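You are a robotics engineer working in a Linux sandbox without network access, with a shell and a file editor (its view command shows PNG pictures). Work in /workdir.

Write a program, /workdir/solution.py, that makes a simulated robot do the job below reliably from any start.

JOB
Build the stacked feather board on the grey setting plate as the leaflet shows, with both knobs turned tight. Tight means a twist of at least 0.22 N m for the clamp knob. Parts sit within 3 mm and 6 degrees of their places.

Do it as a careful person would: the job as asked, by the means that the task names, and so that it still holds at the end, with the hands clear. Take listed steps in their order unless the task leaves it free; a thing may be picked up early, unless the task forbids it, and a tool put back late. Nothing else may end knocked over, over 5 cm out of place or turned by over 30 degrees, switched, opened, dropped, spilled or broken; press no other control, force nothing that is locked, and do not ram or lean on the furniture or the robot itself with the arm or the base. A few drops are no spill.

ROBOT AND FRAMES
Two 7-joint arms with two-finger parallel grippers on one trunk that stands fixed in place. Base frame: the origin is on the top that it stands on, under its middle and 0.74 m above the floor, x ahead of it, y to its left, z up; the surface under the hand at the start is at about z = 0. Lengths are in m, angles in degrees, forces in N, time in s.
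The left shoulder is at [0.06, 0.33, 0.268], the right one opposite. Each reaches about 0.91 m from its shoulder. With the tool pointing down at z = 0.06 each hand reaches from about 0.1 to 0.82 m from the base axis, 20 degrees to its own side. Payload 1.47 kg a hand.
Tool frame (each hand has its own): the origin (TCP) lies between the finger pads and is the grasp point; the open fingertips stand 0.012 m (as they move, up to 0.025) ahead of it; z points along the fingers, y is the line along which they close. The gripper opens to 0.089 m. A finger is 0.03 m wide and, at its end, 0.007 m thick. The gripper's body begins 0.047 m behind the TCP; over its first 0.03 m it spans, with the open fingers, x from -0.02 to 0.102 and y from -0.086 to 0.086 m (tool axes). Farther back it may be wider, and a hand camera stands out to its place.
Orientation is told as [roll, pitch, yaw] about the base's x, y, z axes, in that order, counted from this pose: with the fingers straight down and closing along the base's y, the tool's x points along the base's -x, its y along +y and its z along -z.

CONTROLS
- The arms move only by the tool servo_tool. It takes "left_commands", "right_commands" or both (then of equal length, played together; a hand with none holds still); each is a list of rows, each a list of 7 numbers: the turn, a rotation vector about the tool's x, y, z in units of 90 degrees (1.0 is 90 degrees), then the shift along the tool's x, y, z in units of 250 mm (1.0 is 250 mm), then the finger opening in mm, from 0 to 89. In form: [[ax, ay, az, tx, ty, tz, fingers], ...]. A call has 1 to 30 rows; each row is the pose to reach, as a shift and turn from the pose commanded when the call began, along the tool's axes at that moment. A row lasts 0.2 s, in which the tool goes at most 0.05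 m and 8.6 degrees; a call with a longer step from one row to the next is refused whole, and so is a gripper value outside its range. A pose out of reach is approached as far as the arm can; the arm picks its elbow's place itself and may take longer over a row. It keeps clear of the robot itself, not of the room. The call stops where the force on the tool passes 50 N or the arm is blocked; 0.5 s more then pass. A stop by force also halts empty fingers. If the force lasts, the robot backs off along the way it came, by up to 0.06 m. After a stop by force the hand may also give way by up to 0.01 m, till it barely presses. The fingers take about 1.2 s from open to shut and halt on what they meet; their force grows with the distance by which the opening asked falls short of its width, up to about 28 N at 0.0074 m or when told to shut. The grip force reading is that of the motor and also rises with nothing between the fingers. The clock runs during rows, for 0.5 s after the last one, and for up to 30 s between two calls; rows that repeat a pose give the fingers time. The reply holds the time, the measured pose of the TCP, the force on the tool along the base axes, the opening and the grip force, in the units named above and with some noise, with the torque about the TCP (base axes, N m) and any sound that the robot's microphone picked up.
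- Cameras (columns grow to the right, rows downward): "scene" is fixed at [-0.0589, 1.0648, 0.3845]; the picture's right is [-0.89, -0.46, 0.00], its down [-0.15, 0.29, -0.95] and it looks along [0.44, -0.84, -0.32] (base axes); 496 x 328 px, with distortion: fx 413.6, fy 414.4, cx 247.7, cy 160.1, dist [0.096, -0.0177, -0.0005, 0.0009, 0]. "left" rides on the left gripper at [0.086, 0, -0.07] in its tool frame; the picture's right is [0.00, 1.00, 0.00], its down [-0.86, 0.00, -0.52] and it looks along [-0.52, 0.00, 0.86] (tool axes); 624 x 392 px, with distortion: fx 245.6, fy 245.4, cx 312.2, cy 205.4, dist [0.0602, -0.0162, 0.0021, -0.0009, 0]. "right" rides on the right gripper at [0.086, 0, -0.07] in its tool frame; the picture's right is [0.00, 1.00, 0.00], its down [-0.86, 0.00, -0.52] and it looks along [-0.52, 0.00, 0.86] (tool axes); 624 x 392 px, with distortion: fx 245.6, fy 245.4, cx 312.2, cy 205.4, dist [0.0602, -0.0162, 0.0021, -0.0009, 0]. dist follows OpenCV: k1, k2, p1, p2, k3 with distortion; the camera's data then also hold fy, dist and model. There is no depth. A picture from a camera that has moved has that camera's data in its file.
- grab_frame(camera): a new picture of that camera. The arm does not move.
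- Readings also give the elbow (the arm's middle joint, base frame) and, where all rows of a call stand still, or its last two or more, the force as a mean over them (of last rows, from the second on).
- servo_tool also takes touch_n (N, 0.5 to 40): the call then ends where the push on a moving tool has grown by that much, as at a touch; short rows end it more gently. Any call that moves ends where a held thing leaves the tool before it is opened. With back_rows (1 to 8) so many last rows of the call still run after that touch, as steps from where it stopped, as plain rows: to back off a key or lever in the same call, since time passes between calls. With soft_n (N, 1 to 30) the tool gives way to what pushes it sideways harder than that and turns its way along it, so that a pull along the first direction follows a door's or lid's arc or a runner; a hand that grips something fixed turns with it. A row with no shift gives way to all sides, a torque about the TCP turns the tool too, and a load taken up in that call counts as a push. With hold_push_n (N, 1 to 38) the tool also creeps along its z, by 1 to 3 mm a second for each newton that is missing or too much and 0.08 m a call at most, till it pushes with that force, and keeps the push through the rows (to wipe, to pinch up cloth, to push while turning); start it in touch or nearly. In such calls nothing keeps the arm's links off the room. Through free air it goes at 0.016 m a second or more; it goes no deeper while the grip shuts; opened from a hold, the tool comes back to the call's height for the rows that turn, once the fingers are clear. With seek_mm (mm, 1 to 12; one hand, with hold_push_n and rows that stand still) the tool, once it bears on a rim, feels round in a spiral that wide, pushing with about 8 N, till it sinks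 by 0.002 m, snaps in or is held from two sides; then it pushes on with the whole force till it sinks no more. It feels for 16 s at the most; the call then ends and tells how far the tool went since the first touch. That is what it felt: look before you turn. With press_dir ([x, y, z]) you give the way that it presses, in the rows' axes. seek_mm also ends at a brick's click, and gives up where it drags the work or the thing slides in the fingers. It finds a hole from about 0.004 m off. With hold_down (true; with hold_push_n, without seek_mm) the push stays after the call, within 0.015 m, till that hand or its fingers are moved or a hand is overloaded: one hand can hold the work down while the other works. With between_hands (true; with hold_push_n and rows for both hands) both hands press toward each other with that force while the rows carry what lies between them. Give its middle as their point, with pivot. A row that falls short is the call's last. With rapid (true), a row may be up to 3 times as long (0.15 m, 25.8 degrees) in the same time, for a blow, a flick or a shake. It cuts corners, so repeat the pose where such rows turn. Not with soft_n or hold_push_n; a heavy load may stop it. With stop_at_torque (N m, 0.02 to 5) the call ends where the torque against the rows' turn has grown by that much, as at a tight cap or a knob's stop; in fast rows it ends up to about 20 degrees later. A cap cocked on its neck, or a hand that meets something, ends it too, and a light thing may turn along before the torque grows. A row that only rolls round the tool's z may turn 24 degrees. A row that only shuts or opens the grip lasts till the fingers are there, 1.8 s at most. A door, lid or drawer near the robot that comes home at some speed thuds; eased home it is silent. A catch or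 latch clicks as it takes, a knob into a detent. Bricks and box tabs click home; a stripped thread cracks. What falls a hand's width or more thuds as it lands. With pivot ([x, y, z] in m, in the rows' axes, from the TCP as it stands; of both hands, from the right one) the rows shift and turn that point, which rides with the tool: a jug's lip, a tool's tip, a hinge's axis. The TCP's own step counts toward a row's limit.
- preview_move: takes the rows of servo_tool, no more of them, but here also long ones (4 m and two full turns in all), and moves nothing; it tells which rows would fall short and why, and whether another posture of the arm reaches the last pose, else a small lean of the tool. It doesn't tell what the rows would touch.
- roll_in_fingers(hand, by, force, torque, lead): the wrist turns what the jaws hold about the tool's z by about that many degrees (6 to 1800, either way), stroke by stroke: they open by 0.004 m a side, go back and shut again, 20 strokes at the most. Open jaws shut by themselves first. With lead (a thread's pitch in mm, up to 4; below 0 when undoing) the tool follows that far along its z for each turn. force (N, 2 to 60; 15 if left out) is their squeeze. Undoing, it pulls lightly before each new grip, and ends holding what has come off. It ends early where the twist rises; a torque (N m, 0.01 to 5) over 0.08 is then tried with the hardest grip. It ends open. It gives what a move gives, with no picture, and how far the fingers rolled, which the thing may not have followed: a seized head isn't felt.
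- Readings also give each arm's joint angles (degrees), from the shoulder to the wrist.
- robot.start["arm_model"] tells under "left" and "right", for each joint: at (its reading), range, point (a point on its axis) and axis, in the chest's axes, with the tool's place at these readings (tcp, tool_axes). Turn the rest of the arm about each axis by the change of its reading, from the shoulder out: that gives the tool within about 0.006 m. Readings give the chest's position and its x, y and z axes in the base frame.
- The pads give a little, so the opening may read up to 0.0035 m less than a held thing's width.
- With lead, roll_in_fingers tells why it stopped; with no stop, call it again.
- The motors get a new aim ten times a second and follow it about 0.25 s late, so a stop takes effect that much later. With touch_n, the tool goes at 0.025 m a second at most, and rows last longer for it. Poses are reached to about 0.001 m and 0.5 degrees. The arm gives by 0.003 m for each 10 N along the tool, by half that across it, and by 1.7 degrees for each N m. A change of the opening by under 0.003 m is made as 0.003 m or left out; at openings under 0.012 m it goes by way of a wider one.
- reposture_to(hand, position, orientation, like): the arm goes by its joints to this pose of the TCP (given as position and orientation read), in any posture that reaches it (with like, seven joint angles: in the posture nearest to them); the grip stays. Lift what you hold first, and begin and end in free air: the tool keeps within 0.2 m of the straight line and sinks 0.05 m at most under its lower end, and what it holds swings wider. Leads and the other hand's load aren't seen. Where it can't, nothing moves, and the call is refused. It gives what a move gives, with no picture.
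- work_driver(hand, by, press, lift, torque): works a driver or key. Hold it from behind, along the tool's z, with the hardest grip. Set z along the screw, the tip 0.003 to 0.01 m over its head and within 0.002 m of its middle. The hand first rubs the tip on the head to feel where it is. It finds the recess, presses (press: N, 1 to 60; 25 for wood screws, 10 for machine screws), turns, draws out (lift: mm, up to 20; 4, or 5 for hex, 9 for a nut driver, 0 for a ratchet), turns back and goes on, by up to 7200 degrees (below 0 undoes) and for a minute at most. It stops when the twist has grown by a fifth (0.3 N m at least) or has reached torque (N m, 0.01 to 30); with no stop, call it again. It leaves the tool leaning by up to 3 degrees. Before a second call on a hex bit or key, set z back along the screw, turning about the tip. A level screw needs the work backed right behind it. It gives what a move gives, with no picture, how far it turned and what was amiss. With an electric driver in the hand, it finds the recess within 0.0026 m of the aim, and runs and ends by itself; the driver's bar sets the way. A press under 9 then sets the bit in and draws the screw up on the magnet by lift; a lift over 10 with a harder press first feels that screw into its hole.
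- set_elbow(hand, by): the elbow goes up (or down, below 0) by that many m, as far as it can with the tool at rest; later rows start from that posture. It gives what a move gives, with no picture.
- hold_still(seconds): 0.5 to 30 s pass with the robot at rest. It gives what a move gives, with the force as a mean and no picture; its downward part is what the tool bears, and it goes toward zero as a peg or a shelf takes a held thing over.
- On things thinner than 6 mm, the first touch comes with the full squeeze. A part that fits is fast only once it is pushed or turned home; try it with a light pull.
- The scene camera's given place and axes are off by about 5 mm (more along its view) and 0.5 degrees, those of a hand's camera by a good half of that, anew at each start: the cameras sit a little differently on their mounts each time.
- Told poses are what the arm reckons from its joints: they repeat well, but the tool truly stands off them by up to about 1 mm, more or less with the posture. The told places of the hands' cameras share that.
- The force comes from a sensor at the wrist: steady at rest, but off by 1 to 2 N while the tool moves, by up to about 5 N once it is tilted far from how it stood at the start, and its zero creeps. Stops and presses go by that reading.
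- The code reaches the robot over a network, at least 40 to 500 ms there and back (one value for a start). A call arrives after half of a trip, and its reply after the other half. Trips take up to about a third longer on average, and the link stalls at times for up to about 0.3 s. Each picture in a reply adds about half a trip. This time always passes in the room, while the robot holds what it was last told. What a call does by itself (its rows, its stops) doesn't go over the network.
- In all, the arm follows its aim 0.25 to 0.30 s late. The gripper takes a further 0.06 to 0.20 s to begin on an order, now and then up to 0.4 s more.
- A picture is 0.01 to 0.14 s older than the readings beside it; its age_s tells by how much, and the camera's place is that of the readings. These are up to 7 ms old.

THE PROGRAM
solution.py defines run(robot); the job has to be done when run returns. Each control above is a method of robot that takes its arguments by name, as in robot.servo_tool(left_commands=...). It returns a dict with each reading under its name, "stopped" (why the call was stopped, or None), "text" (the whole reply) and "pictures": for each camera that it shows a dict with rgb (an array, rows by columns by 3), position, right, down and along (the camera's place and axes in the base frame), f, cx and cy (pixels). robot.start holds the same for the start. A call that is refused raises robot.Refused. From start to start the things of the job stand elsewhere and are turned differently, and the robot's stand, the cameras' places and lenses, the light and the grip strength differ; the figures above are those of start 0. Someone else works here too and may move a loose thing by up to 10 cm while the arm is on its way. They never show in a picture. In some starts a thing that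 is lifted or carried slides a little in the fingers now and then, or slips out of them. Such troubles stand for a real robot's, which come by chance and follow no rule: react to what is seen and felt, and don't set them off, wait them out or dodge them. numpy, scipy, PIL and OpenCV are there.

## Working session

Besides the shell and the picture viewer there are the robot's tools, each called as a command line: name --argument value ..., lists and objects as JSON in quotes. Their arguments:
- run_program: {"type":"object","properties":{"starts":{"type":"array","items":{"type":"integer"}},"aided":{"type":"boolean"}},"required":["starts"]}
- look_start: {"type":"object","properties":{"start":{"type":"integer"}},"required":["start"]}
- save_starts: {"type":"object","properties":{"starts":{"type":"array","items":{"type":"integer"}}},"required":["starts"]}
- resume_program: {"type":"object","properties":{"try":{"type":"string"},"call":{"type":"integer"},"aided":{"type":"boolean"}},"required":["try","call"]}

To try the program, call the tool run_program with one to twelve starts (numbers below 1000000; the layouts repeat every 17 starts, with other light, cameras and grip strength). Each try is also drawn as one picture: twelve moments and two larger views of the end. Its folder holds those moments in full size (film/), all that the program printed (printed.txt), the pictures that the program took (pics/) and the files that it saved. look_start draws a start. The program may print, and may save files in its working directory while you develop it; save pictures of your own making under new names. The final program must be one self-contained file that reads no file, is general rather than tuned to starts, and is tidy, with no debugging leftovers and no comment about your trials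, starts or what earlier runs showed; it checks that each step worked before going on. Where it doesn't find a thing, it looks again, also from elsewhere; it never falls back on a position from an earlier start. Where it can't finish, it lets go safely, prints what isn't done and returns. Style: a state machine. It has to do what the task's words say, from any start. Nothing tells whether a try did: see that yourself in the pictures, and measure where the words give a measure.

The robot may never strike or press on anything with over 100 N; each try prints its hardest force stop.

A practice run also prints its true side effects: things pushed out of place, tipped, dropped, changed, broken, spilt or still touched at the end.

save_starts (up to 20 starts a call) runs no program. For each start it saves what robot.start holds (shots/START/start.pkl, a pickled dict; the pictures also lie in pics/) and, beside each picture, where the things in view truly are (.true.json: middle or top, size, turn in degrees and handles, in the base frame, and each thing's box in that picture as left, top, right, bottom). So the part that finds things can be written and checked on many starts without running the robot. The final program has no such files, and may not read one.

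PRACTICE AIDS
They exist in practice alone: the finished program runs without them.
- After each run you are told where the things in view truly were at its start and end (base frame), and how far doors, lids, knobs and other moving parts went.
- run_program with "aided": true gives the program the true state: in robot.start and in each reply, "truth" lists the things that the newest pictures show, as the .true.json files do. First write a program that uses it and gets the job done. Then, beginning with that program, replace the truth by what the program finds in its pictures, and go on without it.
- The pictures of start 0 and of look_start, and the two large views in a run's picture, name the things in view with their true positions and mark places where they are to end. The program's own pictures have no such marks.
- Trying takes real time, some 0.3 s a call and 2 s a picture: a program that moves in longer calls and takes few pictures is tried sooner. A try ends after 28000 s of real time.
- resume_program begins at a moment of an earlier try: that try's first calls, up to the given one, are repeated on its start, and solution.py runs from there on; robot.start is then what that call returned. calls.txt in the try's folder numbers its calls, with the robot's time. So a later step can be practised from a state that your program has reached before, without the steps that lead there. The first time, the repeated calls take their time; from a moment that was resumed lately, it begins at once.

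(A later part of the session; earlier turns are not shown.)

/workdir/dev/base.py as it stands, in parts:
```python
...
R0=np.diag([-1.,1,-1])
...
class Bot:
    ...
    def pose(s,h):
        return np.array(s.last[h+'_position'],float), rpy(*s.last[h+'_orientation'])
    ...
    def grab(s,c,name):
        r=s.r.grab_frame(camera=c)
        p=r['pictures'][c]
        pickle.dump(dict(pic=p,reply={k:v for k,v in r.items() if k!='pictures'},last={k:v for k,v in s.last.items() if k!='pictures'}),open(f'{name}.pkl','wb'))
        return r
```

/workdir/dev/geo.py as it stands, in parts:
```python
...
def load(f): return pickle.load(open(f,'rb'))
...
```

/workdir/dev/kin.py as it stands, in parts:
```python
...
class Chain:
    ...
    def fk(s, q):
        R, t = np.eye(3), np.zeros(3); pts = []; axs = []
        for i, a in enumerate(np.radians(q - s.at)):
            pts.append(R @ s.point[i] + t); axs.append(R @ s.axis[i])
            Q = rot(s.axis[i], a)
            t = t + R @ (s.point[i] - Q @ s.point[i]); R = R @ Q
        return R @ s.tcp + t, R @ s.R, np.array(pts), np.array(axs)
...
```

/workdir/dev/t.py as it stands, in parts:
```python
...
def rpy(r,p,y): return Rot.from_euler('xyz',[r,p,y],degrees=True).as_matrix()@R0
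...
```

```bash
cd /workdir/dev; python3 - <<'EOF'
s=open('kin.py').read()
i=s.index('    def ik(')
s=s[:i]+'''    def solve(s, q, p, R, swing=None):
        q = np.array(q, float)
        for _ in range(40):
            pq, Rq, pts, axs = s.fk(q)
            e = np.r_[p - pq, 0.3 * Rot.from_matrix(R @ Rq.T).as_rotvec()]
            J = np.vstack([np.cross(axs, pq - pts).T, 0.3 * axs.T])
            if swing is not None:
                e = np.r_[e, 0.2 * (np.sin(np.radians(swing)) - axs[3, 2])]
                J = np.vstack([J, 0.2 * np.cross(axs, axs[3])[:, 2] * (np.arange(7) < 3)])
            if np.linalg.norm(e) < 3e-4:
                return (q + 180) % 360 - 180 + np.where(np.arange(7) == 3, 360 * ((q + 180) % 360 - 180 < -90), 0)
            dq = np.degrees(J.T @ np.linalg.solve(J @ J.T + 2e-4 * np.eye(len(e)), e))
            q += dq * min(1, 20 / np.abs(dq).max())
        return None
    def ik(s, p, R, swing=0., flip=False):
        d = p - 0.2 * R[:, 2] - s.point[0]
        az = np.degrees(np.arctan2(d[1], d[0])) * s.axis[0][2]
        far = np.hypot(d[0], d[1])
        q = np.array([az, 130 * (far - 0.35), 0, 205 - 190 * far, 180 * flip, -30 if flip else 45, 0.])
        _, Rq, _, axs = s.fk(q)
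        q[6] = np.degrees(np.arctan2(np.cross(Rq[:, 0], R[:, 0]) @ axs[6], Rq[:, 0] @ R[:, 0]))
        return s.solve(q, p, R, swing)
'''
open('kin.py','w').write(s)
EOF
cat base.py kin.py > t.py; cat >> t.py <<'EOF'
np.set_printoptions(precision=0,suppress=True,linewidth=200)
st=pickle.load(open('../shots/0/start.pkl','rb'))
C={h:Chain(st,h) for h in ('left','right')}
t=time.time()
for r in (0.1,0.14,0.18,0.25,0.45):
  for flip in (False,True):
    for sw in (0,20,40,60):
        q=C['left'].ik(np.array([0.06+r,0.33,0.03]),rpy(0,0,150),sw,flip)
        print(r,flip,sw,q, None if q is None else (C['left'].fk(q)[2][3]*1000))
print(time.time()-t)
EOF
python3 t.py
```

```text
0.1 False 0 None None
0.1 False 20 None None
0.1 False 40 None None
0.1 False 60 None None
0.1 True 0 [  0. -15.   0. 173. 180. -22. 150.] [ 34. 330. 564.]
0.1 True 20 [ -69.  -30.   44.  178. -138.  -31.   83.] [ 54. 213. 541.]
0.1 True 40 [ -89.  -49.   59.  183. -119.  -47.   58.] [100. 126. 481.]
0.1 True 60 [ -97.  -67.   70.  185. -108.  -65.   48.] [140.  75. 399.]
0.14 False 0 [  0. -71.   0. 196.   0.  54. -30.] [-199.  330.  415.]
0.14 False 20 [ -1. -70.  21. 196.  25.  55. -38.] [-198.  306.  415.]
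0.14 False 40 [ -5. -70.  43. 195.  48.  60. -47.] [-198.  269.  404.]
0.14 False 60 [-13. -76.  63. 193.  67.  70. -55.] [-201.  222.  362.]
0.14 True 0 [  0.  -7.  -0. 165. 180. -22. 150.] [ 75. 330. 565.]
0.14 True 20 [ -78.  -23.   59.  170. -136.  -29.   88.] [ 86. 231. 547.]
0.14 True 40 [ -92.  -44.   69.  175. -116.  -45.   64.] [116. 144. 493.]
0.14 True 60 [ -98.  -63.   77.  177. -105.  -63.   55.] [147.  85. 413.]
0.18 False 0 [  0. -38.   0. 187.   0.  31. -30.] [-77. 330. 532.]
0.18 False 20 [-15. -39.  33. 185.  37.  35. -50.] [-79. 264. 523.]
0.18 False 40 [-31. -49.  59. 183.  61.  47. -64.] [-90. 188. 482.]
0.18 False 60 [-40. -64.  74. 181.  74.  64. -72.] [-103.  125.  408.]
0.18 True 0 [  0.  -1.  -0. 157. 180. -23. 150.] [110. 330. 561.]
0.18 True 20 [ -93.  -20.   77.  162. -136.  -30.   94.] [116. 241. 546.]
0.18 True 40 [ -99.  -41.   79.  167. -115.  -45.   70.] [138. 156. 496.]
0.18 True 60 [-102.  -61.   82.  169. -103.  -63.   61.] [162.  93. 417.]
0.25 False 0 [  0. -16.   0. 173.   0.  22. -30.] [ 32. 330. 564.]
0.25 False 20 [-46. -24.  59. 171.  44.  30. -59.] [ 28. 233. 547.]
0.25 False 40 [-61. -41.  78. 168.  65.  45. -74.] [ 15. 144. 496.]
0.25 False 60 [-66. -61.  84. 166.  77.  63. -80.] [  3.  79. 417.]
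0.25 True 0 [  0.  10.   0. 143. 180. -27. 150.] [162. 330. 548.]
0.25 True 20 [-121.  -21.  109.  147. -140.  -32.  104.] [165. 251. 535.]
0.25 True 40 [-111.  -40.   94.  152. -117.  -46.   80.] [178. 171. 490.]
0.25 True 60 [-110.  -60.   90.  154. -104.  -63.   70.] [194. 108. 414.]
0.45 False 0 [  0.  17.   0. 133.   0.  30. -30.] [194. 330. 534.]
0.45 False 20 [ 51.  27. -50. 131.  35.  36. -55.] [192. 230. 515.]
0.45 False 40 [ 68.  44. -69. 129.  57.  50. -69.] [187. 149. 467.]
0.45 False 60 [ 74.  62. -79. 127.  72.  65. -77.] [183.  92. 398.]
0.45 True 0 [  0.  39.   0.  95. 180. -46. 150.] [287. 330. 461.]
0.45 True 20 [  20.   43.  -30.   96. -153.  -48.  128.] [287. 277. 453.]
0.45 True 40 [  35.   52.  -55.   99. -130.  -57.  110.] [290. 224. 424.]
0.45 True 60 [  43.   66.  -72.  102. -112.  -69.   99.] [293. 179. 374.]
0.12556123733520508
```

```bash
cd /workdir; cat dev/base.py dev/kin.py > solution.py; cat >> solution.py <<'EOF'
def ori(R): return [float(v) for v in Rot.from_matrix(R@R0.T).as_euler('xyz',degrees=True)]
def run(robot):
    np.set_printoptions(precision=2,suppress=True,linewidth=200)
    b=Bot(robot); C={h:Chain(robot.start,h) for h in ('left','right')}
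    def err(h,p,R,tag=''):
        p1,R1=b.pose(h); print(tag,'t',b.last['t'],'err mm',(p1-p)*1000,'deg',np.degrees(Rot.from_matrix(R1@R.T).as_rotvec()),b.last[h+'_joint angles'],b.last[h+'_ft_force'],b.last['stopped'])
    def rep(h,p,R,sw=0,flip=False):
        p=np.array(p,float); q=C[h].ik(p,R,sw,flip); print('want',q)
        try: b.last=robot.reposture_to(hand=h,position=p.tolist(),orientation=ori(R),like=q.tolist())
        except robot.Refused as e: print('refused',e); return False
        err(h,p,R,'rep'); return True
    def rel(h,d,rv=(0,0,0),n=1,hold=0,**kw):
        p0,Ra=b.pose(h)
        rows=[[float(v) for v in list(Ra.T@np.array(rv)*k/n/(np.pi/2))+list(Ra.T@np.array(d)*k/n/0.25)+[b.open[h]]] for k in list(range(1,n+1))+[n]*hold]
        b.last=robot.servo_tool(**{h+'_commands':rows},**kw)
    def prev(h,poses,g=20):
        p0,Ra=b.pose(h)
        rows=[[float(v) for v in list(Rot.from_matrix(Ra.T@R).as_rotvec()/(np.pi/2))+list(Ra.T@(np.array(p)-p0)/0.25)+[g]] for p,R in poses]
        return robot.preview_move(**{h+'_commands':rows})['text']
    rep('right',[0.2,-0.6,0.25],rpy(0,0,120)); print(b.last['text'])
    p=np.array([0.3,0.62,0.2]); R=rpy(0,0,150)
    rep('left',p,R)
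    for i in range(2): b.last=robot.hold_still(seconds=0.5); err('left',p,R,'hold')
    for k in range(3):
        p=p+[0,0,-0.04]; rel('left',[0,0,-0.04],n=2); err('left',p,R,'down')
        b.last=robot.hold_still(seconds=0.5); err('left',p,R,'hold')
    for k in range(4):
        p1,R1=b.pose('left'); rel('left',p-p1,Rot.from_matrix(R@R1.T).as_rotvec()); err('left',p,R,'corr')
    for d in ([0.0003,0,0],[0.0003,0,0],[0,0.0003,0],[0,0.0003,0],[-0.001,0,0],[0,-0.001,0]):
        p=p+d; rel('left',d); err('left',p,R,'step%s'%d)
    for k in range(5):
        p=p+[0,0,-0.004]; rel('left',[0,0,-0.004],touch_n=3); err('left',p,R,'down touch')
    p=p+[0,0,0.02]; rel('left',[0,0,0.02],hold=3); err('left',p,R,'up, 3 holds')
    p=p+[0,0,-0.02]; rel('left',[0,0,-0.02],n=5,hold=3); err('left',p,R,'down 5 rows, 3 holds')
    b.open['left']=8; rel('left',[0,0,0.0],hold=1); print(b.last['t'],b.last['left_opening'])
    rel('left',[0,0,-0.04],n=10,touch_n=3); print(b.last['text'])
    b.last=robot.hold_still(seconds=0.5); print(b.last['text'])
    rel('left',[0,0,0.14],n=4); b.open['left']=89
    for z in (0.2,0.12):
      for yaw in (60,150,240,330):
        rep('left',[0.34,0.62,z],rpy(0,0,yaw)); rel('left',[0,0,0]); b.grab('left',f'cal_{z}_{yaw}')
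    rel('left',[0,0,0.1],n=4); b.open['left']=20; rel('left',[0,0,0])
    for (x,y) in ((0.098,0.422),(0.141,0.257)):
      for sw in (12,-12,35):
        for yaw in ((0,90,180,270) if sw==12 else (90,)):
          R=rpy(0,0,yaw)
          if rep('left',[x+1.0*(x-0.06),y+1.0*(y-0.33),0.16],R,sw,True):
            print((x,y),sw,yaw,prev('left',[([x+.5*(x-0.06),y+.5*(y-0.33),0.1],R),([x,y,0.05],R),([x,y,0.03],R)]))
EOF
```

```text
(no output)
```

run_program --starts '[9]' --aided true

```text
start 9: the program ran to its end; ended at 146 s after 78 calls; force stops 0; side effects: none; picture: runs/005_start9/film.png
truly, at the start (base frame, m): mitre bar middle [0.457, 0.625, 0.045], turned -104.0 degrees; feather board body middle [0.119, 0.697, 0.01], turned -7.0 degrees; feather middle [0.224, 0.442, 0.008], turned 38.0 degrees; feather middle [0.324, 0.223, 0.008], turned -24.0 degrees; feather middle [0.098, 0.422, 0.008], turned -44.0 degrees; feather middle [0.302, 0.373, 0.008], turned 17.0 degrees; feather middle [0.141, 0.257, 0.008], turned 157.0 degrees; feather board body middle [0.411, 0.842, 0.01], turned -86.0 degrees; feather middle [0.501, 0.322, 0.008], turned 21.0 degrees; feather middle [0.398, 0.196, 0.008], turned -173.0 degrees; feather middle [0.407, 0.335, 0.008], turned 151.0 degrees; feather middle [0.241, 0.118, 0.008], turned 139.0 degrees; spacer middle [0.437, 0.418, 0.014], turned 41.0 degrees; spacer middle [0.492, 0.466, 0.014], turned -158.0 degrees; clamp knob middle [0.475, 0.219, 0.013], turned 9.0 degrees; clamp knob middle [0.586, 0.204, 0.013], turned 136.0 degrees
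truly, at the end (base frame, m): mitre bar middle [0.457, 0.625, 0.045], turned -104.0 degrees; feather board body middle [0.119, 0.697, 0.01], turned -7.0 degrees; feather middle [0.224, 0.442, 0.008], turned 38.0 degrees; feather middle [0.324, 0.223, 0.008], turned -24.0 degrees; feather middle [0.098, 0.422, 0.008], turned -44.0 degrees; feather middle [0.302, 0.373, 0.008], turned 17.0 degrees; feather middle [0.141, 0.257, 0.008], turned 157.0 degrees; feather board body middle [0.411, 0.842, 0.01], turned -86.0 degrees; feather middle [0.501, 0.322, 0.008], turned 21.0 degrees; feather middle [0.398, 0.196, 0.008], turned -173.0 degrees; feather middle [0.407, 0.335, 0.008], turned 151.0 degrees; feather middle [0.241, 0.118, 0.008], turned 139.0 degrees; spacer middle [0.437, 0.418, 0.014], turned 41.0 degrees; spacer middle [0.492, 0.466, 0.014], turned -158.0 degrees; clamp knob middle [0.475, 0.219, 0.013], turned 9.0 degrees; clamp knob middle [0.586, 0.204, 0.013], turned 136.0 degrees
 fall short: row 2, 3 (row 2: the arm would meet the robot's body; short by 0.023 m and 0.0 degrees; no clear posture reaches the last pose from here; it does with the tool turned by [0.0, 30.0, 0.0] degrees about the base axes)
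want [  -6.35  -19.31   38.89  144.13 -164.75  -52.11  111.43]
rep t 118.5 err mm [ 0.   0.2 -0.2] deg [0.2 0.1 0. ] [-9.1, -19.8, 41.0, 144.1, -163.8, -52.5, 110.2] [-0.4, 0.4, 0.0] None
(0.141, 0.257) 12 90 left hand would fall short: row 2, 3 (row 2: the arm would meet the robot's body; short by 0.02 m and 0.0 degrees; no clear posture reaches the last pose from here; it does with the tool turned by [11.0, 11.0, 0.0] degrees about the base axes)
want [  -6.36  -19.31   38.89  144.13 -164.75  -52.11 -158.58]
rep t 125.1 err mm [-0.4  0.  -0.5] deg [ 0.   0.1 -0.1] [-3.0, -18.3, 36.5, 144.0, -166.2, -51.8, -156.7] [-0.1, 0.1, -0.2] None
(0.141, 0.257) 12 180 left hand would fall short: row 2, 3 (row 2: the arm would meet the robot's body; short by 0.022 m and 0.0 degrees; no clear posture reaches the last pose from here; it does with the tool turned by [11.0, 11.0, 0.0] degrees about the base axes)
want [  -6.34  -19.31   38.87  144.14 -164.75  -52.11  -68.58]
rep t 128.3 err mm [-0.2  0.2 -0.1] deg [0. 0. 0.] [-5.6, -19.1, 38.3, 144.1, -165.1, -52.1, -68.2] [0.0, 0.0, 0.0] None
(0.141, 0.257) 12 270 left hand would fall short: row 2, 3 (row 2: the arm would meet the robot's body; short by 0.022 m and 0.0 degrees; no clear posture reaches the last pose from here; it does with the tool turned by [0.0, 30.0, 0.0] degrees about the base axes)
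want [ 90.43 -19.29 -38.92 144.12 164.76 -52.11 152.61]
rep t 136.9 err mm [ 0.2 -0.1 -0.5] deg [-0.2  0.   0. ] [84.5, -17.9, -34.6, 144.0, 167.2, -51.4, 149.3] [0.2, 0.1, -0.2] None
(0.141, 0.257) -12 90 left hand would fall short: row 2, 3 (row 2: the arm would meet the robot's body; short by 0.009 m and 0.0 degrees; no clear posture reaches the last pose from here; it does with the tool turned by [11.0, 11.0, 0.0] degrees about the base axes)
want [ -42.34  -42.38   58.26  147.95 -140.38  -64.02   77.79]
rep t 145.0 err mm [ 0.   0.  -0.1] deg [-0.  -0.1  0. ] [-42.1, -42.3, 58.1, 148.0, -140.4, -63.9, 77.9] [-0.1, 0.2, -0.2] None
(0.141, 0.257) 35 90 left hand would fall short: row 2, 3 (row 2: the arm would meet the robot's body; short by 0.012 m and 0.0 degrees; no clear posture reaches the last pose from here; it does with the tool turned by [15.0, 0.0, 0.0] degrees about the base axes)
```

```bash
cd /workdir; cat runs/005_start9/printed.txt | grep -v "^right_\|^chest" | cut -c1-260 | head -110
```

```text
want [-62.62 -34.     0.   143.9   -0.    70.09  -2.62]
rep t 3.6 err mm [-0.7  0.1  0.2] deg [ 0.06 -0.31 -0.4 ] [-60.4, -34.2, -2.0, 143.9, -0.9, 70.2, -1.5] [0.3, 0.1, 0.3] None
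t: 3.6
left_position: [0.3727, 0.521, 0.3394]
left_orientation: [0.0, -0.1, 0.0]
left_ft_force: [0.0, 0.1, 0.0]
left_moment: [-0.01, -0.01, 0.0]
left_opening: 0.0888
left_finger_force: 0.1
left_joint angles: [-59.7, -23.9, 22.4, 120.0, 9.0, 82.4, 139.7]
left_elbow: [0.0399, 0.2561, 0.5559]
want [-50.4  -16.04   0.01 138.32  -0.    57.72 -80.39]
rep t 9.0 err mm [-0.3 -0.3  0.2] deg [-0.14 -0.04 -0.1 ] [-46.9, -16.1, -3.4, 138.3, -1.0, 57.9, -79.7] [-0.1, -0.1, 0.0] None
hold t 10.3 err mm [-0.4 -0.2  0.3] deg [-0.05 -0.09 -0.  ] [-46.9, -16.1, -3.3, 138.3, -1.0, 57.9, -79.6] [-0.1, 0.0, 0.0] None
hold t 11.7 err mm [-0.4 -0.1  0.4] deg [-0.05 -0.09 -0.  ] [-46.9, -16.1, -3.3, 138.3, -1.0, 57.9, -79.6] [-0.1, 0.0, 0.1] None
down t 13.0 err mm [-0.2  0.2 -0.4] deg [-0.14 -0.04 -0.  ] [-46.5, -12.6, -3.9, 142.2, -1.0, 50.4, -79.7] [-0.1, 0.0, 0.0] None
hold t 14.3 err mm [-0.3  0.1 -0.2] deg [-0.05 -0.09 -0.  ] [-46.6, -12.7, -3.9, 142.3, -1.0, 50.4, -79.7] [-0.1, 0.1, -0.1] None
down t 15.6 err mm [-0.4  0.  -0.1] deg [-0.14 -0.04 -0.  ] [-46.2, -8.1, -4.4, 145.2, -0.7, 42.9, -79.9] [-0.2, 0.1, 0.0] None
hold t 16.9 err mm [-0.4  0.   0.2] deg [-0.05 -0.09 -0.  ] [-46.2, -8.2, -4.3, 145.3, -0.8, 42.9, -79.9] [-0.1, 0.1, 0.0] None
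down t 18.2 err mm [-0.7  0.2  0.1] deg [-0.14 -0.04 -0.  ] [-45.8, -2.3, -4.8, 147.3, -0.2, 35.2, -80.4] [-0.1, 0.0, 0.0] None
hold t 19.6 err mm [-0.6  0.2  0.4] deg [-0.05 -0.09 -0.  ] [-45.8, -2.4, -4.8, 147.3, -0.2, 35.1, -80.4] [-0.1, 0.1, 0.0] None
corr t 20.7 err mm [ 0.2 -0.7  0.3] deg [-0.05 -0.09 -0.  ] [-45.7, -2.4, -4.7, 147.4, -0.2, 35.1, -80.3] [-0.1, 0.2, 0.0] None
corr t 21.8 err mm [ 0.   0.8 -1.2] deg [-0.05 -0.09 -0.  ] [-45.8, -2.1, -4.8, 147.2, -0.1, 34.8, -80.4] [-0.1, 0.0, -0.1] None
corr t 22.9 err mm [ 0.1 -0.1 -0.1] deg [ 0.29  0.3  -0.  ] [-45.7, -2.4, -4.6, 147.4, -1.0, 34.9, -79.4] [0.0, 0.0, 0.0] None
corr t 23.9 err mm [0.3 0.1 1. ] deg [-0.05 -0.09 -0.  ] [-45.7, -2.4, -4.8, 147.2, -0.2, 35.2, -80.3] [0.1, 0.0, 0.0] None
step[0.0003, 0, 0] t 25.0 err mm [0.  0.  0.9] deg [-0.14 -0.04 -0.  ] [-45.7, -2.4, -4.8, 147.2, -0.2, 35.2, -80.3] [0.1, 0.0, -0.1] None
step[0.0003, 0, 0] t 26.1 err mm [ 0.2 -0.6  0.8] deg [-0.14 -0.04 -0.  ] [-45.6, -2.5, -4.7, 147.3, -0.2, 35.2, -80.1] [0.0, 0.0, 0.1] None
step[0, 0.0003, 0] t 27.2 err mm [ 0.1 -0.9  0.8] deg [-0.14 -0.04 -0.  ] [-45.6, -2.5, -4.7, 147.3, -0.2, 35.2, -80.1] [-0.1, -0.1, 0.1] None
step[0, 0.0003, 0] t 28.4 err mm [0.4 0.5 0.7] deg [-0.14 -0.04 -0.  ] [-45.7, -2.2, -4.8, 147.0, -0.1, 35.3, -80.3] [-0.2, -0.1, 0.0] None
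step[-0.001, 0, 0] t 29.5 err mm [ 0.7 -0.4  1. ] deg [-0.05 -0.09 -0.  ] [-45.7, -2.4, -4.8, 147.2, -0.2, 35.2, -80.3] [-0.3, 0.1, 0.0] None
step[0, -0.001, 0] t 30.6 err mm [-0.1  0.   0.8] deg [-0.05 -0.09 -0.  ] [-45.7, -2.6, -4.8, 147.4, -0.2, 35.2, -80.3] [-0.2, 0.1, 0.0] None
down touch t 31.7 err mm [-0.2  0.1  0.4] deg [-0.14 -0.04 -0.  ] [-45.7, -1.8, -4.8, 147.5, -0.1, 34.4, -80.4] [-0.1, 0.1, 0.0] None
down touch t 32.7 err mm [-0.   0.3  0.1] deg [-0.14 -0.04 -0.  ] [-45.6, -1.1, -4.9, 147.6, 0.0, 33.6, -80.4] [0.0, -0.1, 0.0] None
down touch t 33.8 err mm [ 0.7 -0.5  0.2] deg [-0.14 -0.04 -0.  ] [-45.5, -0.5, -4.8, 147.8, 0.1, 32.8, -80.4] [0.1, 0.1, -0.1] None
down touch t 34.9 err mm [ 0.1 -0.7  0.5] deg [-0.14 -0.04 -0.  ] [-45.5, 0.0, -4.8, 148.0, 0.2, 32.0, -80.5] [0.0, 0.1, 0.1] None
down touch t 36.0 err mm [ 0.2 -0.4  0.5] deg [-0.14 -0.04 -0.  ] [-45.5, 0.7, -4.9, 148.1, 0.3, 31.3, -80.6] [0.1, 0.0, 0.0] None
up, 3 holds t 37.6 err mm [-0.2  0.1  0.5] deg [-0.14 -0.04 -0.  ] [-45.4, -2.5, -5.1, 147.4, -0.2, 35.1, -80.3] [-0.1, 0.0, 0.0] None
down 5 rows, 3 holds t 40.1 err mm [-0.  -0.6  0.9] deg [-0.05 -0.09 -0.  ] [-45.2, 0.6, -5.1, 148.2, 0.3, 31.3, -80.6] [0.0, 0.0, -0.1] None
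42.8 0.0073
t: 45.0
left_position: [0.2997, 0.6195, 0.0431]
left_orientation: [0.1, 0.1, 150.0]
left_ft_force: [-0.2, -0.4, 0.9]
left_moment: [0.0, 0.01, 0.01]
left_opening: 0.0073
left_finger_force: 0.0
left_joint angles: [-45.1, 3.9, -5.2, 148.4, 0.9, 27.8, -81.0]
left_elbow: [0.107, 0.384, 0.5571]
left joints allow a turn about the tool's z of: [90.0, -260.0]
stopped in row 6 (left hand): the force on the tool changed by as much as was asked; the commanded pose now lies on the row's line, as far along as the tool got
t: 46.3
left_position: [0.2997, 0.6196, 0.0431]
left_orientation: [0.1, 0.1, 150.0]
left_ft_force: [-0.1, -0.1, 0.3]
left_mean force: [-0.16, -0.15, 0.4]
left_moment: [-0.01, 0.0, 0.01]
left_opening: 0.0073
left_finger_force: 0.2
left_joint angles: [-45.1, 3.9, -5.2, 148.4, 0.9, 27.8, -81.1]
left_elbow: [0.107, 0.384, 0.5571]
want [ -46.01  -10.86    0.    133.4    -0.     57.45 -166.01]
rep t 50.8 err mm [ 0.6  0.2 -0.4] deg [-0.09  0.05  0.1 ] [-43.2, -10.6, -2.7, 133.2, -0.5, 57.5, -165.4] [0.0, -0.1, -0.1] None
want [-46.01 -10.85   0.   133.39  -0.    57.45 -76.  ]
rep t 56.5 err mm [-0.3  0.4  0.1] deg [-0.09  0.05  0.1 ] [-43.9, -10.8, -2.1, 133.3, -0.4, 57.5, -75.6] [-0.1, 0.1, -0.1] None
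want [-46.02 -10.85   0.   133.39  -0.    57.45  13.99]
rep t 61.0 err mm [-0.1 -0.1 -0.2] deg [-0.14 -0.04  0.1 ] [-45.7, -10.8, -0.3, 133.4, 0.0, 57.5, 14.1] [0.0, 0.0, 0.0] None
want [-46.02 -10.86   0.   133.4   -0.    57.45 103.99]
rep t 65.4 err mm [-0.3  0.3 -0.3] deg [ 0.04 -0.14 -0.2 ] [-47.8, -10.9, 1.7, 133.5, 0.4, 57.2, 103.4] [-0.2, -0.2, -0.1] None
want [ -46.01   -3.18    0.    140.     -0.     43.17 -166.01]
rep t 73.3 err mm [ 0.1 -0.3  0.1] deg [-0.17  0.1   0.1 ] [-33.2, -3.1, -12.8, 139.8, -1.0, 43.4, -165.1] [-0.1, 0.0, 0.0] None
want [-46.01  -3.17   0.   139.99  -0.    43.17 -76.  ]
rep t 77.8 err mm [ 0.  -0.1 -0.2] deg [-0.14 -0.04 -0.  ] [-34.9, -3.1, -11.1, 139.9, -0.7, 43.2, -75.5] [-0.1, 0.1, 0.1] None
want [-46.01  -3.17   0.   139.99  -0.    43.17  13.99]
rep t 82.3 err mm [-0.1  0.  -0.4] deg [-0.05 -0.09  0.1 ] [-36.7, -3.1, -9.3, 140.0, -0.6, 43.1, 14.5] [-0.2, -0.1, -0.1] None
want [-46.01  -3.18  -0.   140.    -0.    43.17 103.99]
rep t 86.7 err mm [-0.1  0.   0. ] deg [ 0.09 -0.05  0.2 ] [-38.7, -3.3, -7.3, 140.1, -0.7, 43.0, 104.7] [0.0, 0.0, -0.1] None
want [-110.51  -22.55   32.81  147.66 -164.83  -52.57  -89.11]
rep t 97.5 err mm [-0.1 -0.2  0.3] deg [ 0.   0.  -0.1] [-106.2, -21.6, 29.7, 147.5, -166.7, -52.3, -86.6] [-0.1, 0.0, -0.1] None
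(0.098, 0.422) 12 0 left hand would fall short: row 2, 3 (row 2: the arm would meet the robot's body; short by 0.04 m and 0.0 degrees; no clear posture reaches the last pose from here)
want [-110.5   -22.55   32.81  147.66 -164.83  -52.57    0.91]
refused it found no way there; nothing moved
want [-110.51  -22.54   32.82  147.65 -164.83  -52.56   90.91]
rep t 102.7 err mm [0.2 0.3 0.2] deg [ 0.   0.1 -0.1] [-111.8, -22.8, 34.0, 147.6, -164.3, -52.7, 90.3] [-0.1, -0.1, -0.2] None
(0.098, 0.422) 12 180 left hand would fall short: row 2, 3 (row 2: the arm would meet the robot's body; short by 0.059 m and 0.0 degrees; no clear posture reaches the last pose from here)
want [-110.52  -22.54   32.82  147.65 -164.83  -52.56 -179.1 ]
rep t 109.3 err mm [-0.1 -0.2  0.1] deg [ 0.  -0.2  0.2] [-104.4, -21.2, 28.2, 147.5, -167.2, -52.0, -175.6] [-0.1, -0.1, -0.2] None
(0.098, 0.422) 12 270 left hand would fall short: row 2, 3 (row 2: the arm would meet the robot's body; short by 0.038 m and 0.0 degrees; no clear posture reaches the last pose from here; it does with the tool turned by [0.0, 30.0, 0.0] degrees about the base 
want [-24.69 -22.53 -32.82 147.64 164.83 -52.56  43.88]
refused it found no way there; nothing moved
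want [-149.31  -45.22   53.89  151.6  -140.8   -65.12  -34.26]
refused it found no way there; nothing moved
want [  -6.33  -19.31   38.88  144.14 -164.75  -52.11   21.43]
rep t 115.3 err mm [-0.1  0.   0. ] deg [ 0.1 -0.1 -0.1] [-7.4, -19.6, 39.8, 144.1, -164.4, -52.3, 20.9] [-0.1, 0.0, -0.2] None
(0.141, 0.257) 12 0 left hand would fall short: row 2, 3 (row 2: the arm would meet the robot's body; short by 0.023 m and 0.0 degrees; no clear posture reaches the last pose from here; it does with the tool turned by [0.0, 30.0, 0.0] degrees about the base ax
want [  -6.35  -19.31   38.89  144.13 -164.75  -52.11  111.43]
rep t 118.5 err mm [ 0.   0.2 -0.2] deg [0.2 0.1 0. ] [-9.1, -19.8, 41.0, 144.1, -163.8, -52.5, 110.2] [-0.4, 0.4, 0.0] None
(0.141, 0.257) 12 90 left hand would fall short: row 2, 3 (row 2: the arm would meet the robot's body; short by 0.02 m and 0.0 degrees; no clear posture reaches the last pose from here; it does with the tool turned by [11.0, 11.0, 0.0] degrees about the base a
want [  -6.36  -19.31   38.89  144.13 -164.75  -52.11 -158.58]
rep t 125.1 err mm [-0.4  0.  -0.5] deg [ 0.   0.1 -0.1] [-3.0, -18.3, 36.5, 144.0, -166.2, -51.8, -156.7] [-0.1, 0.1, -0.2] None
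(0.141, 0.257) 12 180 left hand would fall short: row 2, 3 (row 2: the arm would meet the robot's body; short by 0.022 m and 0.0 degrees; no clear posture reaches the last pose from here; it does with the tool turned by [11.0, 11.0, 0.0] degrees about the base
want [  -6.34  -19.31   38.87  144.14 -164.75  -52.11  -68.58]
rep t 128.3 err mm [-0.2  0.2 -0.1] deg [0. 0. 0.] [-5.6, -19.1, 38.3, 144.1, -165.1, -52.1, -68.2] [0.0, 0.0, 0.0] None
(0.141, 0.257) 12 270 left hand would fall short: row 2, 3 (row 2: the arm would meet the robot's body; short by 0.022 m and 0.0 degrees; no clear posture reaches the last pose from here; it does with the tool turned by [0.0, 30.0, 0.0] degrees about the base 
want [ 90.43 -19.29 -38.92 144.12 164.76 -52.11 152.61]
rep t 136.9 err mm [ 0.2 -0.1 -0.5] deg [-0.2  0.   0. ] [84.5, -17.9, -34.6, 144.0, 167.2, -51.4, 149.3] [0.2, 0.1, -0.2] None
(0.141, 0.257) -12 90 left hand would fall short: row 2, 3 (row 2: the arm would meet the robot's body; short by 0.009 m and 0.0 degrees; no clear posture reaches the last pose from here; it does with the tool turned by [11.0, 11.0, 0.0] degrees about the base
want [ -42.34  -42.38   58.26  147.95 -140.38  -64.02   77.79]
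rep t 145.0 err mm [ 0.   0.  -0.1] deg [-0.  -0.1  0. ] [-42.1, -42.3, 58.1, 148.0, -140.4, -63.9, 77.9] [-0.1, 0.2, -0.2] None
(0.141, 0.257) 35 90 left hand would fall short: row 2, 3 (row 2: the arm would meet the robot's body; short by 0.012 m and 0.0 degrees; no clear posture reaches the last pose from here; it does with the tool turned by [15.0, 0.0, 0.0] degrees about the base a
```

```bash
cd /workdir; cat > dev/exp.py <<'EOF'
def ori(R): return [float(v) for v in Rot.from_matrix(R@R0.T).as_euler('xyz',degrees=True)]
class X(Bot):
    def __init__(s,robot):
        super().__init__(robot); s.C={h:Chain(robot.start,h) for h in ('left','right')}; s.cmd={}
        np.set_printoptions(precision=2,suppress=True,linewidth=200)
    def err(s,h):
        p,R=s.cmd[h]; p1,R1=s.pose(h); return (p1-p)*1000,np.degrees(Rot.from_matrix(R1@R.T).as_rotvec())
    def rep(s,h,p,R,sw=0,flip=False):
        p=np.array(p,float); q=s.C[h].ik(p,R,sw,flip)
        try: s.last=s.r.reposture_to(hand=h,position=p.tolist(),orientation=ori(R),like=q.tolist())
        except s.r.Refused as e: print('refused',e); return False
        s.cmd[h]=(p,R); return True
    def rows(s,h,ds,**kw):
        p0,Ra=s.cmd[h]
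        rows=[[0.,0.,0.]+[float(v) for v in Ra.T@np.array(d)/0.25]+[s.open[h]] for d in ds]
        s.last=s.r.servo_tool(**{h+'_commands':rows},**kw); s.cmd[h]=(p0+ds[-1],Ra)
    def rel(s,h,d,n=1,hold=0,**kw):
        s.rows(h,[np.array(d)*k/n for k in list(range(1,n+1))+[n]*hold],**kw)
EOF
cat dev/base.py dev/kin.py dev/exp.py > solution.py; cat >> solution.py <<'EOF'
def run(robot):
    b=X(robot); h='left'
    b.rep('right',[0.2,-0.6,0.25],rpy(0,0,120))
    P=np.array([0.29,0.62,0.09]); b.rep(h,P+[0,0,0.1],rpy(0,0,150)); b.rel(h,[0,0,-0.1],n=5)
    u=np.array([0.23,0.29,0]); u/=np.linalg.norm(u); t=np.array([-u[1],u[0],0]); z=np.array([0,0,1.]); B=np.array([u,t,z])
    def pos(): return B@(b.pose(h)[0]-P)*1000
    for name,d,i in (('tang',t,1),('rad',u,0)):
        o=[]
        for k in [1]*12+[-1]*12:
            b.rel(h,d*k*0.0002); o.append(np.r_[B@(b.cmd[h][0]-P)*1000,pos()])
        o=np.array(o); print(name); print(o[:,i]); print(o[:,3:].T)
    for name,d in (('vert',z*0.01),('vert+t',z*0.01+t*0.004),('vert-t',z*0.01-t*0.004),('vert+u',z*0.01+u*0.004)):
        o=[]
        for k in range(5):
            b.rows(h,[d,d,d*.66,d*.33,d*0]); o.append(np.r_[pos(),b.err(h)[1]])
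        print(name); print(np.array(o).T)
    o=[]
    for k in range(6):
        ds=[0.003*0.72**j*(np.cos(j*2.2+k)*u+np.sin(j*2.2+k)*t) for j in range(10)]+[0*u]
        b.rows(h,ds); o.append(np.r_[pos(),b.err(h)[1]])
    print('dither'); print(np.array(o).T)
    for rep in range(2):
      o=[]
      for k in range(10):
        b.rel(h,-z*0.001); o.append(np.r_[B@b.err(h)[0],b.err(h)[1]])
      print('down 1mm'); print(np.array(o).T); b.rel(h,z*0.01)
    o=[]
    for k in range(5):
        b.rel(h,z*0); o.append(pos())
    print('zero'); print(np.array(o).T)
EOF
```

```text
(no output)
```

run_program --starts '[9]' --aided true

```text
start 9: the program ran to its end; ended at 150 s after 104 calls; force stops 0; side effects: none; picture: runs/006_start9/film.png
truly, at the start (base frame, m): mitre bar middle [0.457, 0.625, 0.045], turned -104.0 degrees; feather board body middle [0.119, 0.697, 0.01], turned -7.0 degrees; feather middle [0.224, 0.442, 0.008], turned 38.0 degrees; feather middle [0.324, 0.223, 0.008], turned -24.0 degrees; feather middle [0.098, 0.422, 0.008], turned -44.0 degrees; feather middle [0.302, 0.373, 0.008], turned 17.0 degrees; feather middle [0.141, 0.257, 0.008], turned 157.0 degrees; feather board body middle [0.411, 0.842, 0.01], turned -86.0 degrees; feather middle [0.501, 0.322, 0.008], turned 21.0 degrees; feather middle [0.398, 0.196, 0.008], turned -173.0 degrees; feather middle [0.407, 0.335, 0.008], turned 151.0 degrees; feather middle [0.241, 0.118, 0.008], turned 139.0 degrees; spacer middle [0.437, 0.418, 0.014], turned 41.0 degrees; spacer middle [0.492, 0.466, 0.014], turned -158.0 degrees; clamp knob middle [0.475, 0.219, 0.013], turned 9.0 degrees; clamp knob middle [0.586, 0.204, 0.013], turned 136.0 degrees
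truly, at the end (base frame, m): mitre bar middle [0.457, 0.625, 0.045], turned -104.0 degrees; feather board body middle [0.119, 0.697, 0.01], turned -7.0 degrees; feather middle [0.224, 0.442, 0.008], turned 38.0 degrees; feather middle [0.324, 0.223, 0.008], turned -24.0 degrees; feather middle [0.098, 0.422, 0.008], turned -44.0 degrees; feather middle [0.302, 0.373, 0.008], turned 17.0 degrees; feather middle [0.141, 0.257, 0.008], turned 157.0 degrees; feather board body middle [0.411, 0.842, 0.01], turned -86.0 degrees; feather middle [0.501, 0.322, 0.008], turned 21.0 degrees; feather middle [0.398, 0.196, 0.008], turned -173.0 degrees; feather middle [0.407, 0.335, 0.008], turned 151.0 degrees; feather middle [0.241, 0.118, 0.008], turned 139.0 degrees; spacer middle [0.437, 0.418, 0.014], turned 41.0 degrees; spacer middle [0.492, 0.466, 0.014], turned -158.0 degrees; clamp knob middle [0.475, 0.219, 0.013], turned 9.0 degrees; clamp knob middle [0.586, 0.204, 0.013], turned 136.0 degrees
-0.4  -0.4  -0.4  -0.4 ]]
rad
[0.2 0.4 0.6 0.8 1.  1.2 1.4 1.6 1.8 2.  2.2 2.4 2.2 2.  1.8 1.6 1.4 1.2 1.  0.8 0.6 0.4 0.2 0. ]
[[-0.17 -0.17  0.39  0.84  0.99  1.05  1.05  1.05  2.08  2.02  2.02  2.02  2.02  2.02  2.02  2.02  2.02  1.11  1.11  1.11  1.11  1.11 -0.3  -0.14]
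 [-0.26 -0.26 -0.33 -0.74  0.53  0.45  0.45  0.45  0.12  0.19  0.19  0.19  0.19  0.19  0.19  0.19  0.19  0.37  0.37  0.37  0.37  0.37 -0.11  0.02]
 [-0.4  -0.4  -0.4  -0.5  -0.4  -0.4  -0.4  -0.4  -0.5  -0.5  -0.5  -0.5  -0.5  -0.5  -0.5  -0.5  -0.5  -0.5  -0.5  -0.5  -0.5  -0.5  -0.3  -0.4 ]]
vert
[[-0.2  -0.34 -0.05 -0.11 -0.33]
 [ 0.09  0.11  0.22  0.3   0.25]
 [ 0.1  -0.5   0.1   0.    0.  ]
 [-0.04 -0.04 -0.04 -0.04 -0.04]
 [ 0.14  0.14  0.14  0.14  0.14]
 [ 0.1   0.1   0.1   0.1   0.1 ]]
vert+t
[[-0.47  0.01 -0.38 -0.02 -0.16]
 [-0.37 -0.5  -0.17 -0.14 -0.12]
 [ 0.1   0.3   0.   -0.2   0.1 ]
 [ 0.01  0.01  0.01  0.01  0.01]
 [ 0.22  0.22  0.22  0.22  0.22]
 [ 0.1   0.1   0.1   0.1   0.1 ]]
vert-t
[[ 0.08 -0.12 -0.25  0.27  0.31]
 [ 0.06  0.16  0.31  0.47  0.25]
 [ 0.1   0.    0.2   0.1   0.1 ]
 [-0.04 -0.04 -0.04 -0.04 -0.04]
 [ 0.14  0.14  0.14  0.14  0.14]
 [ 0.1   0.1   0.1   0.1   0.1 ]]
vert+u
[[-0.36 -0.25 -0.05  0.16 -0.39]
 [ 0.61  0.31  0.22  0.12  0.33]
 [ 0.1  -0.2   0.1  -0.3   0.  ]
 [-0.04 -0.04 -0.04 -0.04  0.01]
 [ 0.14  0.14  0.14  0.14  0.22]
 [ 0.1   0.1   0.1   0.1   0.1 ]]
dither
[[-0.17  0.53 -0.24  0.15 -0.25 -0.27]
 [-0.26 -0.35 -0.19 -0.52 -0.33 -0.47]
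 [ 0.   -0.4  -0.3  -0.4  -0.1  -0.3 ]
 [-0.04 -0.04 -0.04 -0.04 -0.04 -0.04]
 [ 0.14  0.14  0.14  0.14  0.14  0.14]
 [ 0.1   0.1   0.1   0.1   0.1   0.1 ]]
down 1mm
[[-0.17 -0.08 -0.19 -0.25 -0.19 -0.19 -0.3  -0.35 -0.06 -0.49]
 [-0.26 -0.06 -0.41 -0.33 -0.41 -0.41 -0.11 -0.53 -0.56 -0.51]
 [-0.2  -0.2  -0.3  -0.3  -0.3  -0.3  -0.5  -0.6   0.1   0.6 ]
 [-0.04 -0.04 -0.04 -0.04 -0.04 -0.04 -0.04 -0.04  0.05 -0.04]
 [ 0.14  0.14  0.14  0.14  0.14  0.14  0.14  0.14  0.09  0.14]
 [ 0.1   0.1   0.1   0.1   0.1   0.1   0.1   0.1   0.1   0.1 ]]
down 1mm
[[-0.33 -0.19 -0.39 -0.25 -0.49 -0.41 -0.55 -0.47 -0.61 -0.5 ]
 [-0.39 -0.41 -0.31 -0.33 -0.51 -0.45 -0.43 -0.37 -0.36  0.63]
 [ 0.2  -0.3   0.1   0.   -0.1  -0.2  -0.1  -0.4  -0.5  -0.4 ]
 [-0.04 -0.04 -0.04 -0.04 -0.04 -0.04 -0.04 -0.04 -0.04 -0.04]
 [ 0.14  0.14  0.14  0.14  0.14  0.14  0.14  0.14  0.14  0.14]
 [ 0.1   0.1   0.1   0.1   0.1   0.1   0.1   0.1   0.1   0.1 ]]
zero
[[0.24 0.24 0.24 0.24 0.24]
 [0.19 0.19 0.19 0.19 0.19]
 [0.3  0.3  0.3  0.3  0.3 ]]
```

```bash
cd /workdir; cat runs/006_start9/printed.txt
```

```text
tang
[0.2 0.4 0.6 0.8 1.  1.2 1.4 1.6 1.8 2.  2.2 2.4 2.2 2.  1.8 1.6 1.4 1.2 1.  0.8 0.6 0.4 0.2 0. ]
[[-0.03 -0.09  0.11  0.1   0.1   0.1   0.1   0.34  0.32 -0.63 -0.49 -0.57 -0.57 -0.57 -0.57 -0.57 -0.49  0.02 -0.04 -0.04 -0.04 -0.04 -0.04 -0.25]
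 [-0.28 -0.2   0.98  0.84  0.84  0.84  0.84  1.67  1.53  1.92  1.91  1.85  1.85  1.85  1.85  1.85  1.91  0.78  0.86  0.86  0.86  0.86  0.86 -0.33]
 [-0.2  -0.2  -0.2  -0.2  -0.2  -0.2  -0.2  -0.3  -0.4  -0.2  -0.2  -0.2  -0.2  -0.2  -0.2  -0.2  -0.2  -0.4  -0.4  -0.4  -0.4  -0.4  -0.4  -0.4 ]]
rad
[0.2 0.4 0.6 0.8 1.  1.2 1.4 1.6 1.8 2.  2.2 2.4 2.2 2.  1.8 1.6 1.4 1.2 1.  0.8 0.6 0.4 0.2 0. ]
[[-0.17 -0.17  0.39  0.84  0.99  1.05  1.05  1.05  2.08  2.02  2.02  2.02  2.02  2.02  2.02  2.02  2.02  1.11  1.11  1.11  1.11  1.11 -0.3  -0.14]
 [-0.26 -0.26 -0.33 -0.74  0.53  0.45  0.45  0.45  0.12  0.19  0.19  0.19  0.19  0.19  0.19  0.19  0.19  0.37  0.37  0.37  0.37  0.37 -0.11  0.02]
 [-0.4  -0.4  -0.4  -0.5  -0.4  -0.4  -0.4  -0.4  -0.5  -0.5  -0.5  -0.5  -0.5  -0.5  -0.5  -0.5  -0.5  -0.5  -0.5  -0.5  -0.5  -0.5  -0.3  -0.4 ]]
vert
[[-0.2  -0.34 -0.05 -0.11 -0.33]
 [ 0.09  0.11  0.22  0.3   0.25]
 [ 0.1  -0.5   0.1   0.    0.  ]
 [-0.04 -0.04 -0.04 -0.04 -0.04]
 [ 0.14  0.14  0.14  0.14  0.14]
 [ 0.1   0.1   0.1   0.1   0.1 ]]
vert+t
[[-0.47  0.01 -0.38 -0.02 -0.16]
 [-0.37 -0.5  -0.17 -0.14 -0.12]
 [ 0.1   0.3   0.   -0.2   0.1 ]
 [ 0.01  0.01  0.01  0.01  0.01]
 [ 0.22  0.22  0.22  0.22  0.22]
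 [ 0.1   0.1   0.1   0.1   0.1 ]]
vert-t
[[ 0.08 -0.12 -0.25  0.27  0.31]
 [ 0.06  0.16  0.31  0.47  0.25]
 [ 0.1   0.    0.2   0.1   0.1 ]
 [-0.04 -0.04 -0.04 -0.04 -0.04]
 [ 0.14  0.14  0.14  0.14  0.14]
 [ 0.1   0.1   0.1   0.1   0.1 ]]
vert+u
[[-0.36 -0.25 -0.05  0.16 -0.39]
 [ 0.61  0.31  0.22  0.12  0.33]
 [ 0.1  -0.2   0.1  -0.3   0.  ]
 [-0.04 -0.04 -0.04 -0.04  0.01]
 [ 0.14  0.14  0.14  0.14  0.22]
 [ 0.1   0.1   0.1   0.1   0.1 ]]
dither
[[-0.17  0.53 -0.24  0.15 -0.25 -0.27]
 [-0.26 -0.35 -0.19 -0.52 -0.33 -0.47]
 [ 0.   -0.4  -0.3  -0.4  -0.1  -0.3 ]
 [-0.04 -0.04 -0.04 -0.04 -0.04 -0.04]
 [ 0.14  0.14  0.14  0.14  0.14  0.14]
 [ 0.1   0.1   0.1   0.1   0.1   0.1 ]]
down 1mm
[[-0.17 -0.08 -0.19 -0.25 -0.19 -0.19 -0.3  -0.35 -0.06 -0.49]
 [-0.26 -0.06 -0.41 -0.33 -0.41 -0.41 -0.11 -0.53 -0.56 -0.51]
 [-0.2  -0.2  -0.3  -0.3  -0.3  -0.3  -0.5  -0.6   0.1   0.6 ]
 [-0.04 -0.04 -0.04 -0.04 -0.04 -0.04 -0.04 -0.04  0.05 -0.04]
 [ 0.14  0.14  0.14  0.14  0.14  0.14  0.14  0.14  0.09  0.14]
 [ 0.1   0.1   0.1   0.1   0.1   0.1   0.1   0.1   0.1   0.1 ]]
down 1mm
[[-0.33 -0.19 -0.39 -0.25 -0.49 -0.41 -0.55 -0.47 -0.61 -0.5 ]
 [-0.39 -0.41 -0.31 -0.33 -0.51 -0.45 -0.43 -0.37 -0.36  0.63]
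 [ 0.2  -0.3   0.1   0.   -0.1  -0.2  -0.1  -0.4  -0.5  -0.4 ]
 [-0.04 -0.04 -0.04 -0.04 -0.04 -0.04 -0.04 -0.04 -0.04 -0.04]
 [ 0.14  0.14  0.14  0.14  0.14  0.14  0.14  0.14  0.14  0.14]
 [ 0.1   0.1   0.1   0.1   0.1   0.1   0.1   0.1   0.1   0.1 ]]
zero
[[0.24 0.24 0.24 0.24 0.24]
 [0.19 0.19 0.19 0.19 0.19]
 [0.3  0.3  0.3  0.3  0.3 ]]
```

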